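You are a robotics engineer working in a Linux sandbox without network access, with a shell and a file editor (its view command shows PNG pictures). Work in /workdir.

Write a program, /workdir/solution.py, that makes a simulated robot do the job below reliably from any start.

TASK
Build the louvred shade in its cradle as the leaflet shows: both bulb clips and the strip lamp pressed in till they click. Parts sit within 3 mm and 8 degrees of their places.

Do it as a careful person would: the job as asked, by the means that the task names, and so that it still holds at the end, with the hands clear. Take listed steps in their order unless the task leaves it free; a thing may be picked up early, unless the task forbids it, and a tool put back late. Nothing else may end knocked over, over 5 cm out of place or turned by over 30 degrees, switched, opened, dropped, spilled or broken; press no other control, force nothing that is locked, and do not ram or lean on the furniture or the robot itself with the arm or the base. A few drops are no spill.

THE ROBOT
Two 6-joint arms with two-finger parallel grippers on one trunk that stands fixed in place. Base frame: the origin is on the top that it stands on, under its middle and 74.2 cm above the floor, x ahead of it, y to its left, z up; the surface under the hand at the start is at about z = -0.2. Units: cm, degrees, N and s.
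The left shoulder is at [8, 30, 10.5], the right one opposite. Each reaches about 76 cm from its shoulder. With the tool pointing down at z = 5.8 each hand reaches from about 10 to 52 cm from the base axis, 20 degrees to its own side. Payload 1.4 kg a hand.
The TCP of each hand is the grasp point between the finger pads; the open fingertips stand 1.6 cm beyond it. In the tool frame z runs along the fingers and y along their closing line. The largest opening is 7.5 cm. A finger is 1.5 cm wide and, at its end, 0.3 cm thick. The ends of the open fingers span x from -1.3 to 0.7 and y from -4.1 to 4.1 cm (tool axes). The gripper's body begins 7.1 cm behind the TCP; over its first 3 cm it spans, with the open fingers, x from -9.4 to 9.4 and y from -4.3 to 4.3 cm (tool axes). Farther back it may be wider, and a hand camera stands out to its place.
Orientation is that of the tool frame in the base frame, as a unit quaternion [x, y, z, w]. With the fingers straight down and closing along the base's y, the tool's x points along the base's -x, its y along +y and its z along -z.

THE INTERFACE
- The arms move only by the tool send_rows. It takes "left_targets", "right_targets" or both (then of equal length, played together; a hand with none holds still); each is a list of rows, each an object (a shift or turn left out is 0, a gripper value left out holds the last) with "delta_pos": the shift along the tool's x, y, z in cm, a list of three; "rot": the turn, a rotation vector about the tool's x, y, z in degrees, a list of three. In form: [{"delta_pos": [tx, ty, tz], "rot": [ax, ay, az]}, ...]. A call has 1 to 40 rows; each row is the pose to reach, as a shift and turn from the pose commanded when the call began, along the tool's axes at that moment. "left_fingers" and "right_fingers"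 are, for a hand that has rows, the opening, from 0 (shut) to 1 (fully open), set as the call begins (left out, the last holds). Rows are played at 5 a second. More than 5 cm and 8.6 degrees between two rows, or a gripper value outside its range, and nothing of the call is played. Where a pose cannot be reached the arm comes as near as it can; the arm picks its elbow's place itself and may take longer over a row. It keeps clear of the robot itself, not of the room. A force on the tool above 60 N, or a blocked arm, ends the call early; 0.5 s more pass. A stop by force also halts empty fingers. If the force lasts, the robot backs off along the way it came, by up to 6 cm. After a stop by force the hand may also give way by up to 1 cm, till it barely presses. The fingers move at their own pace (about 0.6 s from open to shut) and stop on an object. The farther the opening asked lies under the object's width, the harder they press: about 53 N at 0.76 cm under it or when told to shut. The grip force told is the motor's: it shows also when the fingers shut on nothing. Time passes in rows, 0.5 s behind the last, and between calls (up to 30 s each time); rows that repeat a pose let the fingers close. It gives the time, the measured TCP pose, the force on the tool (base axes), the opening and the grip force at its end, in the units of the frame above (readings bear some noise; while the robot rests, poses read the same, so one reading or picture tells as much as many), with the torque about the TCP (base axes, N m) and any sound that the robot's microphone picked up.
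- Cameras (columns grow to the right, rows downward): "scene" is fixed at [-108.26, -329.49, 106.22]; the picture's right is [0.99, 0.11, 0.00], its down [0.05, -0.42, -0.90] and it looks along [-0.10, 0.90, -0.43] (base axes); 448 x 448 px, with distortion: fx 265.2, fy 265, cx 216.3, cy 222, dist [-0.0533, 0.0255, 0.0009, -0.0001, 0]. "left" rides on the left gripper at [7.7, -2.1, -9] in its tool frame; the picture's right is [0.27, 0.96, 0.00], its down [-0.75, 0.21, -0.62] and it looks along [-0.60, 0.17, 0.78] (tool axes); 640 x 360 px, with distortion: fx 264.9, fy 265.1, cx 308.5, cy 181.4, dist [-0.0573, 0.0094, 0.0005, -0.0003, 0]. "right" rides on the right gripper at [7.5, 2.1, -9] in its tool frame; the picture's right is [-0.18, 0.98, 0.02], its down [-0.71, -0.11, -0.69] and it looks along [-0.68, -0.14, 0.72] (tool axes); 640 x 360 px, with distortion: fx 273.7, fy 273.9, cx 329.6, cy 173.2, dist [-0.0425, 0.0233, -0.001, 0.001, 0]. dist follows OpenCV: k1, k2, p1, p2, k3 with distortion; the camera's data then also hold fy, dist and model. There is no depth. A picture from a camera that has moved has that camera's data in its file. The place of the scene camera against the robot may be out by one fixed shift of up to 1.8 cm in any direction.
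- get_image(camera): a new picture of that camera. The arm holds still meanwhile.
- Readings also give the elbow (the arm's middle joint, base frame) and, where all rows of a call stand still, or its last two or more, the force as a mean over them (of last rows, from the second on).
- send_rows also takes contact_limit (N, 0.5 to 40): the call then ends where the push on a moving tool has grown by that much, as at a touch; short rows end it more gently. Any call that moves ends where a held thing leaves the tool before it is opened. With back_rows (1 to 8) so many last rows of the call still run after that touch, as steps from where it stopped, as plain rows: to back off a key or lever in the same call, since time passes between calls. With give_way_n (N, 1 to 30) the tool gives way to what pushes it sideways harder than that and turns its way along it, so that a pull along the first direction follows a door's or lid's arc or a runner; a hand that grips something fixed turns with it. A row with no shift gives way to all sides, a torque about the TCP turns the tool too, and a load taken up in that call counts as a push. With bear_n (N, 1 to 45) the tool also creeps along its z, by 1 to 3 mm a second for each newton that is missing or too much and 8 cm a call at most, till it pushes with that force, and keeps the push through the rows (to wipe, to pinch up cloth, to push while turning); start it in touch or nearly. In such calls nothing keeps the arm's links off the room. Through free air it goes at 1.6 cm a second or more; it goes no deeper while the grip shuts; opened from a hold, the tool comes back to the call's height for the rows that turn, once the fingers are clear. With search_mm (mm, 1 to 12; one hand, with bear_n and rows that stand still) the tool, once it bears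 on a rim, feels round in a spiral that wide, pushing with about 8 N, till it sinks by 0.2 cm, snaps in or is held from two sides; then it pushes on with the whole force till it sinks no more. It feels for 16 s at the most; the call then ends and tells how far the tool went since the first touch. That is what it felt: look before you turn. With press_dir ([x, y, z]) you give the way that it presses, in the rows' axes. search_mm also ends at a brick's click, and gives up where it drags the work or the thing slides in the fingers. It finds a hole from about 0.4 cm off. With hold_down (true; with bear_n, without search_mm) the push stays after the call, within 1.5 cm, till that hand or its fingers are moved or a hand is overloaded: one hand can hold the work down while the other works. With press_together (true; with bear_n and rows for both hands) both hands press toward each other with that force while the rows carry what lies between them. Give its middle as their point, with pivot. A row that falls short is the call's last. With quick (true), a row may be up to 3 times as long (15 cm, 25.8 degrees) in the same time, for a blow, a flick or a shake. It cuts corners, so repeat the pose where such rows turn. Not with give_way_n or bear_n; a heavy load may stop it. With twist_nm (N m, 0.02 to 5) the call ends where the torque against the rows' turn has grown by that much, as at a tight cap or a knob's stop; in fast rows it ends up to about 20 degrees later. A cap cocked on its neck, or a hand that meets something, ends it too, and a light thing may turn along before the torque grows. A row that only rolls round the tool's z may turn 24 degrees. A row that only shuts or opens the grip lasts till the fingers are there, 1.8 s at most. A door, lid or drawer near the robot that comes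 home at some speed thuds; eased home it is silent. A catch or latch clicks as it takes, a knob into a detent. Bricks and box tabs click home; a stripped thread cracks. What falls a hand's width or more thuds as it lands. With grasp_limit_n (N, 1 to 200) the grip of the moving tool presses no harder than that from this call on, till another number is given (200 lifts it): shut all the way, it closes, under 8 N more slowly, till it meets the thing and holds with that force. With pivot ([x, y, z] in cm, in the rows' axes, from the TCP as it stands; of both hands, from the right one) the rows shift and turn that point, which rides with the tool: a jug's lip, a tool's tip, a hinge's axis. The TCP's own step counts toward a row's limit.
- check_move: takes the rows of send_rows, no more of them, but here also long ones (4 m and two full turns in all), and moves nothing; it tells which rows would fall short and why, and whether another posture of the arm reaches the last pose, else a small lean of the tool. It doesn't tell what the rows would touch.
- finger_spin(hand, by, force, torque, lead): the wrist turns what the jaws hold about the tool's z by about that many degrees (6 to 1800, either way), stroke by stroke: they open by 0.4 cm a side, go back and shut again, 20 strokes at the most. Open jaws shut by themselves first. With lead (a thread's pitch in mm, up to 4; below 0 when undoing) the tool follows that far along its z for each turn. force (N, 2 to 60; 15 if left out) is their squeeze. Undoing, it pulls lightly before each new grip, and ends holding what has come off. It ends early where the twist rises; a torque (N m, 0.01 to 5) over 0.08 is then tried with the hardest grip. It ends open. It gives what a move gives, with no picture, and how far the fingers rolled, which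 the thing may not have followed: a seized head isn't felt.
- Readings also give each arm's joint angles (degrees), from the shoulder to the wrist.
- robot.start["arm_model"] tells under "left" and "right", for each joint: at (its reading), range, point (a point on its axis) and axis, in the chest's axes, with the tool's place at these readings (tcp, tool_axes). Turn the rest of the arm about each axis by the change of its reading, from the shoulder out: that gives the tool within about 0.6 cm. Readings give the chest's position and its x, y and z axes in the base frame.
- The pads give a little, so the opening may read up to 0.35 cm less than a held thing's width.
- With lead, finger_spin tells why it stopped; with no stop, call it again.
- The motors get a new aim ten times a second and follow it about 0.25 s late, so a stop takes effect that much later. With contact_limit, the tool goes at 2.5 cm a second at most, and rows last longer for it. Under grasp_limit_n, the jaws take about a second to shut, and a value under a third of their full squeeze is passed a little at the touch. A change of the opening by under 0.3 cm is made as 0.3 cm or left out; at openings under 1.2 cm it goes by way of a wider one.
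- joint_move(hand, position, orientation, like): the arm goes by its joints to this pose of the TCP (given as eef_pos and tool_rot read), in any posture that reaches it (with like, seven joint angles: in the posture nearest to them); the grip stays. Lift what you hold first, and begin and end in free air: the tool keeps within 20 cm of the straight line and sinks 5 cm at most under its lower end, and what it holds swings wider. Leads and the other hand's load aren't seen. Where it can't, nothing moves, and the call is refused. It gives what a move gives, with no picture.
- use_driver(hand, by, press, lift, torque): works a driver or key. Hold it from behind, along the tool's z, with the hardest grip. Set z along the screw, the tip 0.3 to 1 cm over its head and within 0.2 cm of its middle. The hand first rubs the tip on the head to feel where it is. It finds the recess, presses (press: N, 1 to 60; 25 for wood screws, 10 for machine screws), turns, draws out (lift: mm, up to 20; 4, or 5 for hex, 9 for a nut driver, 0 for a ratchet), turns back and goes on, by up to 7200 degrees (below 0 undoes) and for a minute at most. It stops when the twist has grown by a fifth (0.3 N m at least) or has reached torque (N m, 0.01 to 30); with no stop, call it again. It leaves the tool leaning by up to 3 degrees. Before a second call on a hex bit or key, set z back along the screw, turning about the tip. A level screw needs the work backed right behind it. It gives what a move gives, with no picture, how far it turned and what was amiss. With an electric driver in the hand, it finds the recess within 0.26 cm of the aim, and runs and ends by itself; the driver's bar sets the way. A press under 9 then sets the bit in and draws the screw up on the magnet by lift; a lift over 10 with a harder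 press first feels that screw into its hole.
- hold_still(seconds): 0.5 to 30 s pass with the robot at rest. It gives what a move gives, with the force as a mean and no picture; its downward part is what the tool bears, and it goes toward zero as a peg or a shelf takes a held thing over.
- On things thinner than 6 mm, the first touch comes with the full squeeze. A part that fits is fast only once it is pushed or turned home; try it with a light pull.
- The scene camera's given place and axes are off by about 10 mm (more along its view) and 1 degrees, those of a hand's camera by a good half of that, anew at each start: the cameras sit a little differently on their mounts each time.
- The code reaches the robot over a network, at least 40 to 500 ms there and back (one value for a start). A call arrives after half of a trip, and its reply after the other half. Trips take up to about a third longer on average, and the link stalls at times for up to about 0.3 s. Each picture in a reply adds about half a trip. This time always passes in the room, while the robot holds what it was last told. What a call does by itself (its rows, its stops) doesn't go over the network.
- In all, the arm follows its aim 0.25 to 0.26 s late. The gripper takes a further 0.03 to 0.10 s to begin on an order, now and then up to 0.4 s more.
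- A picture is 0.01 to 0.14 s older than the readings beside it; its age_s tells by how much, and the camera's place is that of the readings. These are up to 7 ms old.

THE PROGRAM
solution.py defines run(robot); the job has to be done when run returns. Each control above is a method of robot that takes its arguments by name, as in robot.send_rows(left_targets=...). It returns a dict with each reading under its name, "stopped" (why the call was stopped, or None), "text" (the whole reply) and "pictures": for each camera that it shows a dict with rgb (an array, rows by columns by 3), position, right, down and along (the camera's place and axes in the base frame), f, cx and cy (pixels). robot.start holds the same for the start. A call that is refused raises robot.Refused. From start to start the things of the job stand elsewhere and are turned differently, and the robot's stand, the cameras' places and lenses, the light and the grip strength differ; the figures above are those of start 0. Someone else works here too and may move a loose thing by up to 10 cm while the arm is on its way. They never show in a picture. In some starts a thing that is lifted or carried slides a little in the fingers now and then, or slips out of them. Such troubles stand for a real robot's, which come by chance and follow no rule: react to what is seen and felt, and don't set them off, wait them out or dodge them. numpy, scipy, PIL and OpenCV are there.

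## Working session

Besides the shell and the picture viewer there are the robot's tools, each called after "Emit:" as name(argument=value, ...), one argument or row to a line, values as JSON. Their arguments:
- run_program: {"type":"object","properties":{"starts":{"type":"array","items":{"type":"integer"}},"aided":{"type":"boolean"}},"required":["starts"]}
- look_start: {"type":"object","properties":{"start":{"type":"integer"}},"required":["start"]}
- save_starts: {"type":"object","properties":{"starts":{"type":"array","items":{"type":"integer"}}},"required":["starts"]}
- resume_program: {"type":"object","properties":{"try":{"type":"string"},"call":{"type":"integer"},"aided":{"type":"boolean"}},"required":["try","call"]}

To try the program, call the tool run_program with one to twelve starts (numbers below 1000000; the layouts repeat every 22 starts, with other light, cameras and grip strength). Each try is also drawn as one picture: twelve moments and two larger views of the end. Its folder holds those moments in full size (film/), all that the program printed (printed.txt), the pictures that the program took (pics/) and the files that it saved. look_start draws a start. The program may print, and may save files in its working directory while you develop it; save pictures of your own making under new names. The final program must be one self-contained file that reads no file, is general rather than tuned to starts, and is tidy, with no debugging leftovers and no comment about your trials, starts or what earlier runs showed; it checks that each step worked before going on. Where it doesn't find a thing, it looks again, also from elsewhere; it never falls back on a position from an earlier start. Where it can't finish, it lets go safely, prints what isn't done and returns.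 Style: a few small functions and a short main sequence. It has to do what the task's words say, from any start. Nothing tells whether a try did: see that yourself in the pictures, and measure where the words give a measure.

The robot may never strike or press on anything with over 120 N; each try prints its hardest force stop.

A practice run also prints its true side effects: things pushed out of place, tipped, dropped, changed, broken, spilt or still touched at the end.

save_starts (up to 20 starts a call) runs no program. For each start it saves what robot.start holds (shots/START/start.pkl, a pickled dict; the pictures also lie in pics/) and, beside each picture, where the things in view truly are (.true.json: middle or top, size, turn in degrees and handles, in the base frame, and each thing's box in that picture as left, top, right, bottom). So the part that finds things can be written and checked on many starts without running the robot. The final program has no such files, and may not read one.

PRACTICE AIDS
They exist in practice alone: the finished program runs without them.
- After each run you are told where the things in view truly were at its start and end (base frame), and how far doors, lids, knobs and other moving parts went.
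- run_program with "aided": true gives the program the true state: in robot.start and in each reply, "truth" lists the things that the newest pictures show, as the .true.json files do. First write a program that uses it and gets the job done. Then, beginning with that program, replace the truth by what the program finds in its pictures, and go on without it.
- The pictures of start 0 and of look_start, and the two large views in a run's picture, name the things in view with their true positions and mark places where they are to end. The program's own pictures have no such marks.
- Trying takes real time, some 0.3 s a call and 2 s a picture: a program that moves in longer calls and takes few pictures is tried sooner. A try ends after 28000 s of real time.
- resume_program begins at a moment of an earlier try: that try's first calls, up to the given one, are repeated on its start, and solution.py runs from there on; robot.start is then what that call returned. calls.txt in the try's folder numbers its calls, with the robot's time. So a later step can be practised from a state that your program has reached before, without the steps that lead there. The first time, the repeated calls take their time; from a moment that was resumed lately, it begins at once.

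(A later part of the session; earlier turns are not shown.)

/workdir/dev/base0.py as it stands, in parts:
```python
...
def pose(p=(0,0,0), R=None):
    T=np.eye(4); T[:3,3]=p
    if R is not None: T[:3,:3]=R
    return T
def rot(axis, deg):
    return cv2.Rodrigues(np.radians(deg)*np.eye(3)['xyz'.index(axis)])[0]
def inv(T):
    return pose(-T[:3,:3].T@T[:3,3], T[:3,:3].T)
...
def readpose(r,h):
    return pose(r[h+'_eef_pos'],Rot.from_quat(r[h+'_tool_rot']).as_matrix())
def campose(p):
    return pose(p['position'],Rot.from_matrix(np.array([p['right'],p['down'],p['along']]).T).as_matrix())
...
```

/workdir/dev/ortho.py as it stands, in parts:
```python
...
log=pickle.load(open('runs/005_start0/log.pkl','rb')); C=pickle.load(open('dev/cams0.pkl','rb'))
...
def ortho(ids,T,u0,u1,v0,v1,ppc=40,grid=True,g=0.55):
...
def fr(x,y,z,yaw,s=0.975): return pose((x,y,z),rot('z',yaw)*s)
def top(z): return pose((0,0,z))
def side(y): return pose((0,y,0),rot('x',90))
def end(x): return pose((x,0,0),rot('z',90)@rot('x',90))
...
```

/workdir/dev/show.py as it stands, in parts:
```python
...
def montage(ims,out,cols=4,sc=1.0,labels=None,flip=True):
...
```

View /workdir/pics/m.png

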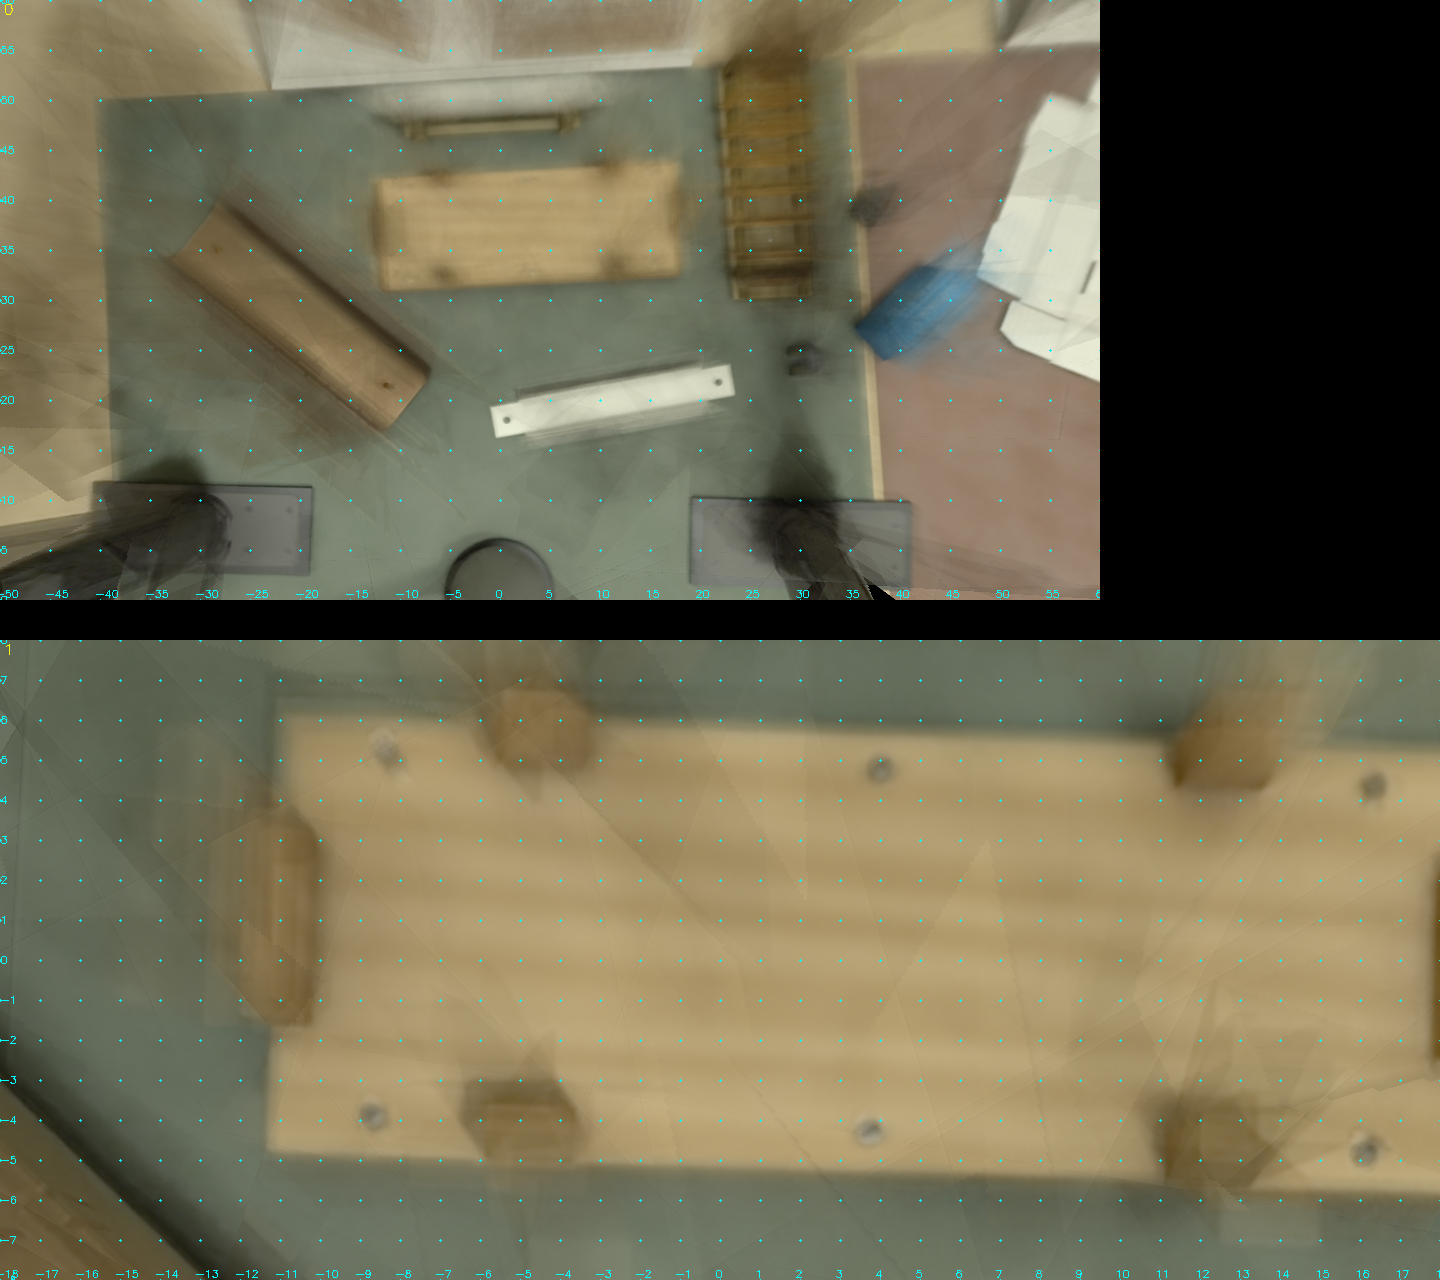

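```bash
cd /workdir && cat >> dev/ortho.py <<'EOF'
CR=fr(37.07,-2.77,-.2,-87); TR=fr(28.25,19.85,-.2,51.4); RF=fr(19.95,-11.25,-.2,100); RK=fr(42,-26.6,-.2,3)
EOF
cat > dev/t1.py <<'EOF'
exec(open('dev/ortho.py').read())
a=ortho([7,26,27,28,29,30,39,40,6],TR@top(5.6),-15,15,-5,5,48)
b=ortho([28],TR@side(4.2),-15,15,-1,7,48)
c=ortho([11,12,13,20,25,34,55,56,57,58,60,88],RF@top(0.1),-15,15,-3,3,48)
d=ortho([11,12,13,20,25,34,55,56,57,58,60,88],RF@top(1.35),-15,15,-3,3,48)
montage([a,b,c,d],'pics/m.png',1,flip=False)
cv2.imwrite('pics/m.png',np.vstack([a,b,c,d])[...,::-1])
EOF
python3 dev/t1.py
```

```text
(no output)
```

View /workdir/pics/m.png

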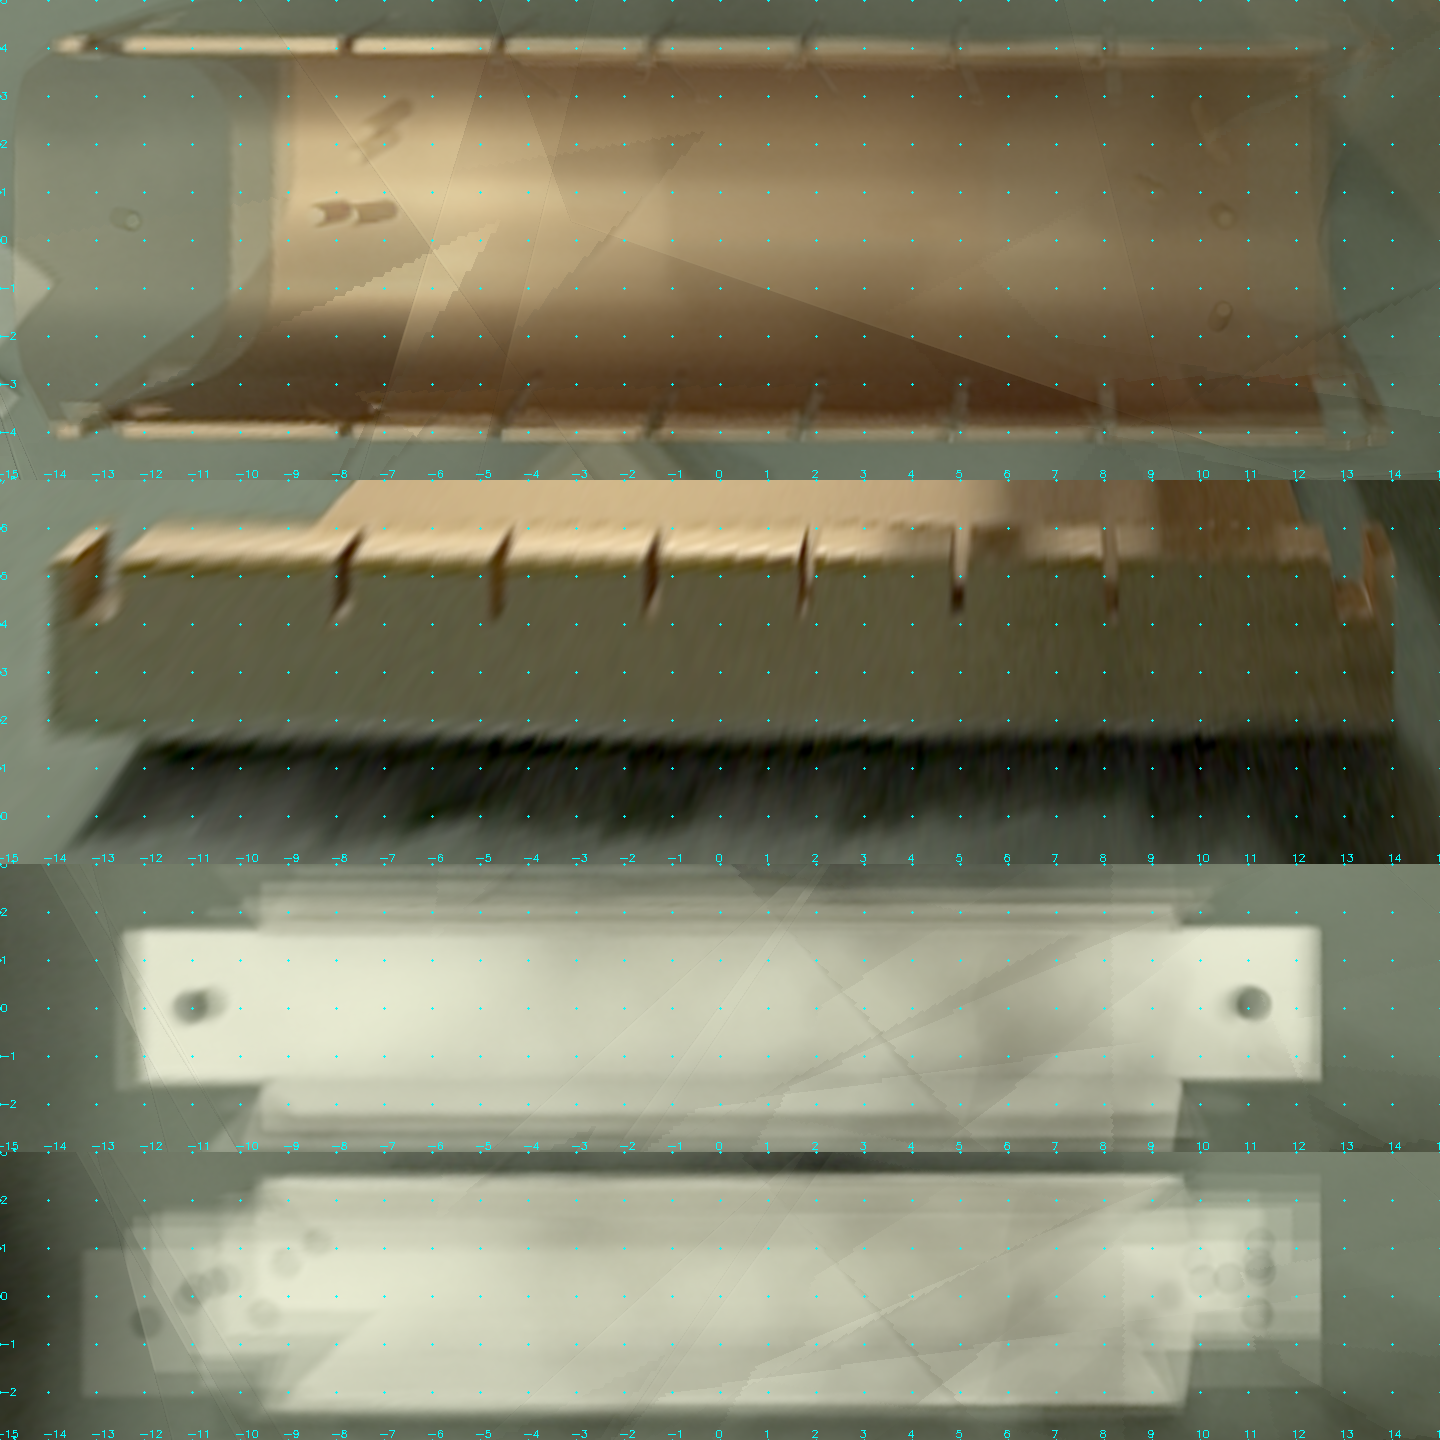

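```bash
cd /workdir && cat > dev/t1.py <<'EOF'
exec(open('dev/ortho.py').read())
ids=[59,60,61,62,65,66,67,68,69,70,85,90,35,36,37]
a=ortho(ids,RK@top(1.5),-14,14,-5.5,5.5,28)
a2=ortho(ids,RK@top(3.3),-14,14,-5.5,5.5,28)
b=[ortho([i],RK@end(-10.9),-7,7,-1,8,28) for i in (78,80,83,89)]
c=[ortho([i],RK@end(x),-7,7,-1,8,28) for i,x in ((66,10.1),(19,7.4),(51,1.4),(52,-1.6))]
d=[ortho([i],CR@end(x),-7,7,-1,6,28) for i,x in ((38,-9.6),(75,7.2),(74,7.2),(2,-9.6))]
e=ortho([19],CR@side(-5.5),-11,17,-1,6,28); e2=ortho([73],CR@side(-2.5),-17,11,-1,6,28)
f=ortho([18],CR@pose((0,10.9,2.2))@pose((0,0,0),rot('x',40)),-18,10,-4,4,28); f2=ortho([49],CR@pose((0,10.9,2.2))@pose((0,0,0),rot('x',45)),-18,10,-4,4,28)
cv2.imwrite('pics/m.png',np.vstack([np.hstack(x) for x in ([a,a2],b,c,d,[e,e2],[f,f2])])[...,::-1])
EOF
python3 dev/t1.py
```

```text
(no output)
```

View /workdir/pics/m.png

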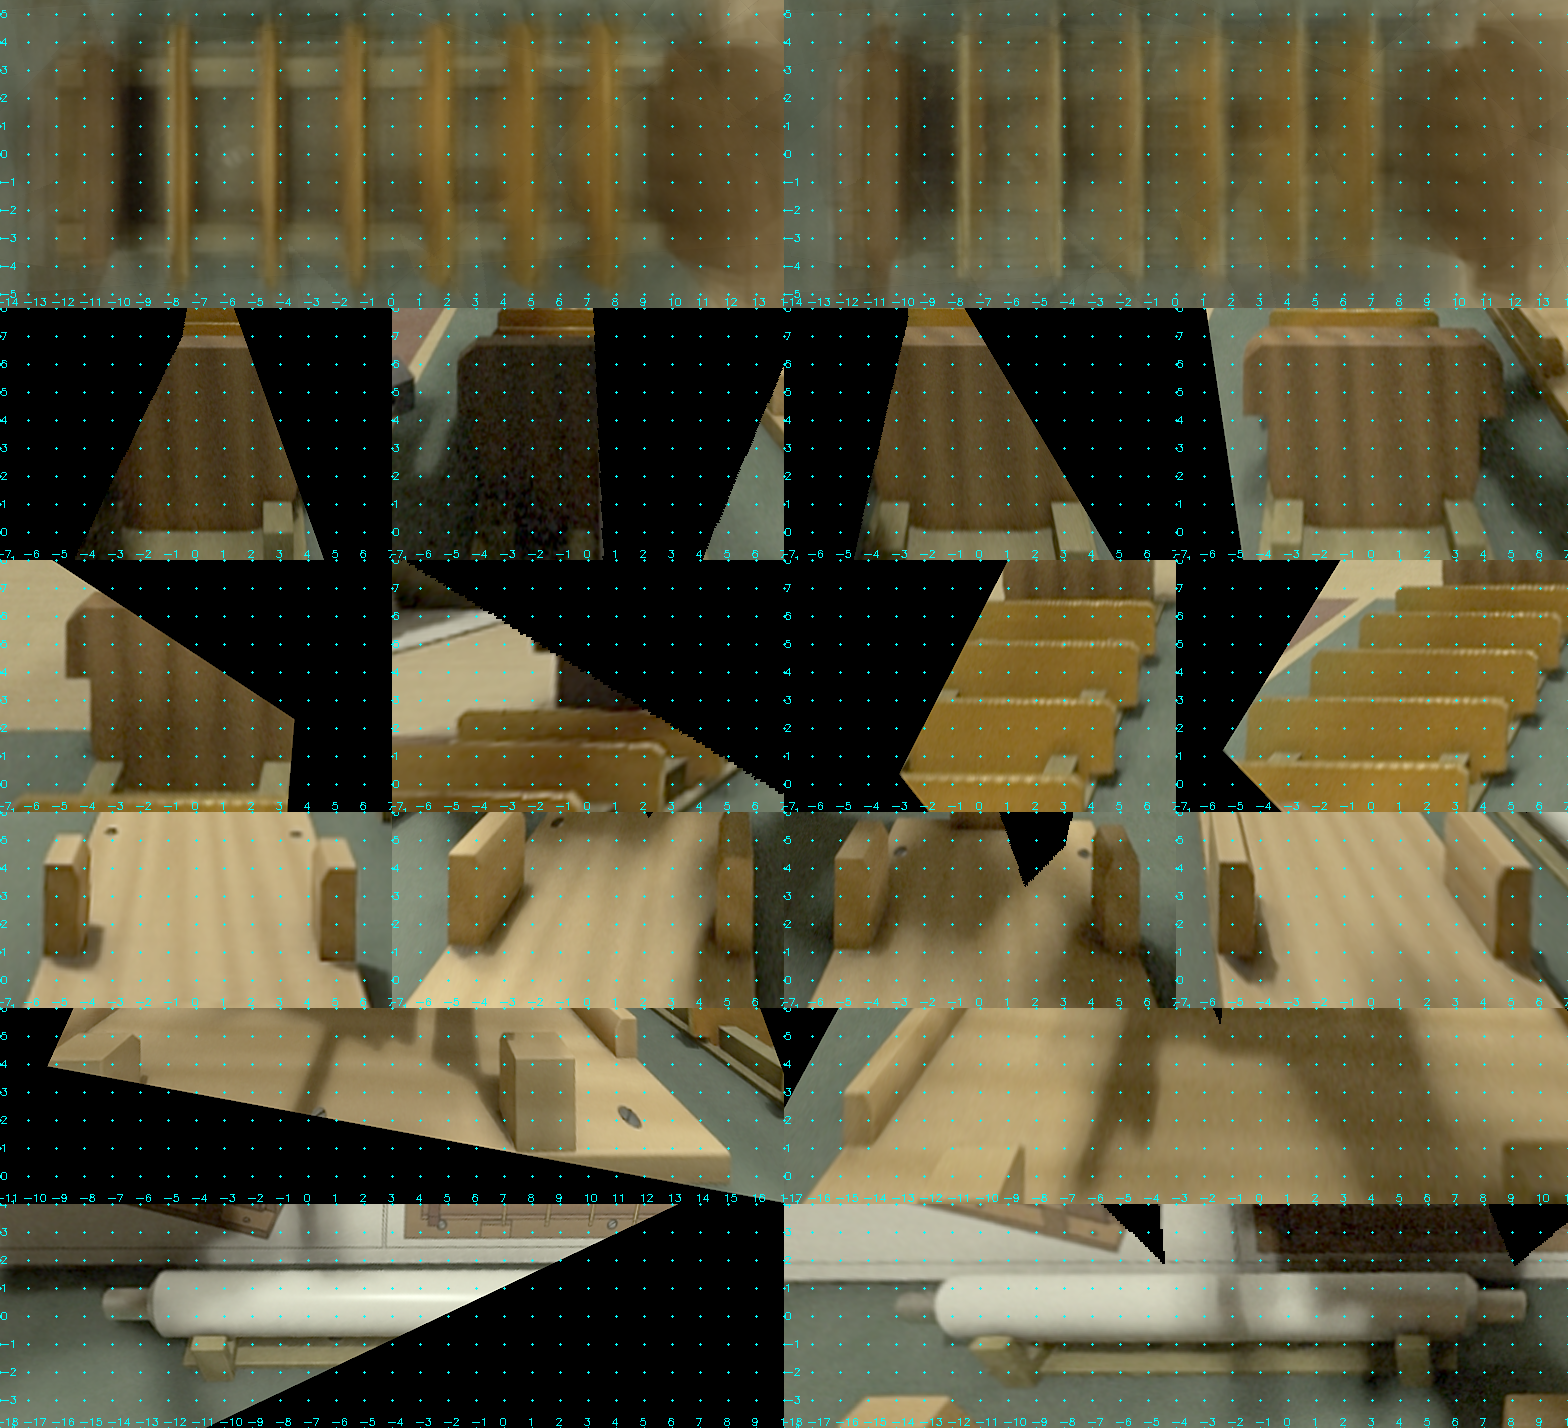

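```bash
cd /workdir && cat > dev/t1.py <<'EOF'
exec(open('dev/ortho.py').read())
np.set_printoptions(precision=2,suppress=True)
def tw(v): return pose(v[:3],cv2.Rodrigues(np.radians(v[3:]))[0])
for i,h,d,pts in ((41,'left',[0.02,0.54,0.64,-0.19,0.22,0.06],{'tipin':((227,135),(389,172)),'tipout':((222,134),(393,173)),'k1':((190,167),(421,218)),'k2':((37,264),(503,310)),'seam':((141,279),(459,322))}),):
    p=log[i]['pic']; X=inv(readpose(log[i]['r'],h))@campose(p)@tw(np.array(d)); print(X)
    ray=lambda u:X[:3,:3]@[(u[0]-p['cx'])/p['f'],(u[1]-p['cy'])/p['fy'],1]
    o=X[:3,3]; m=np.array([1,-1,1])
    for k,(a,b) in pts.items():
        A=np.c_[ray(a)*m,-ray(b)]; t=np.linalg.lstsq(A,o-o*m)[0]; print(k,(o+ray(a)*t[0])*m-[0,3.745,0],o+ray(b)*t[1]-[0,3.745,0])
    for u,y in (((227,135),-1),((389,172),1),((379,187),1),((370,260),1),((361,349),1),((225,160),-1),((170,360),-1),((116,313),-1),((133,360),-1),((477,360),1),((459,322),1),((141,279),-1)):
        r=ray(u); print(u,o+r*(y*3.745-o[1])/r[1])
EOF
python3 dev/t1.py
```

```text
[[ 0.27 -0.75 -0.6   6.89]
 [ 0.96  0.21  0.17 -1.95]
 [-0.   -0.63  0.78 -8.74]
 [ 0.    0.    0.    1.  ]]
tipin [0.59 0.05 1.34] [0.61 0.05 1.36]
tipout [0.59 0.26 1.34] [0.61 0.26 1.35]
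k1 [ 0.77  0.65 -1.46] [ 0.68  0.64 -1.54]
k2 [-0.08  2.93 -5.07] [ 0.12  2.87 -4.61]
seam [ 0.64  0.37 -5.48] [ 0.64  0.37 -5.48]
(227, 135) [ 0.77 -3.75  1.05]
(389, 172) [0.67 3.75 1.26]
(379, 187) [-0.38  3.75  1.37]
(370, 260) [-2.7   3.75 -1.33]
(361, 349) [-5.02  3.75 -4.32]
(225, 160) [-0.59 -3.75  1.14]
(170, 360) [-4.58 -3.75 -5.47]
(116, 313) [ 1.98 -3.75 -6.78]
(133, 360) [-0.11 -3.75 -6.8 ]
(477, 360) [ 1.07  3.75 -6.56]
(459, 322) [ 1.02  3.75 -5.68]
(141, 279) [ 1.71 -3.75 -6.03]
```

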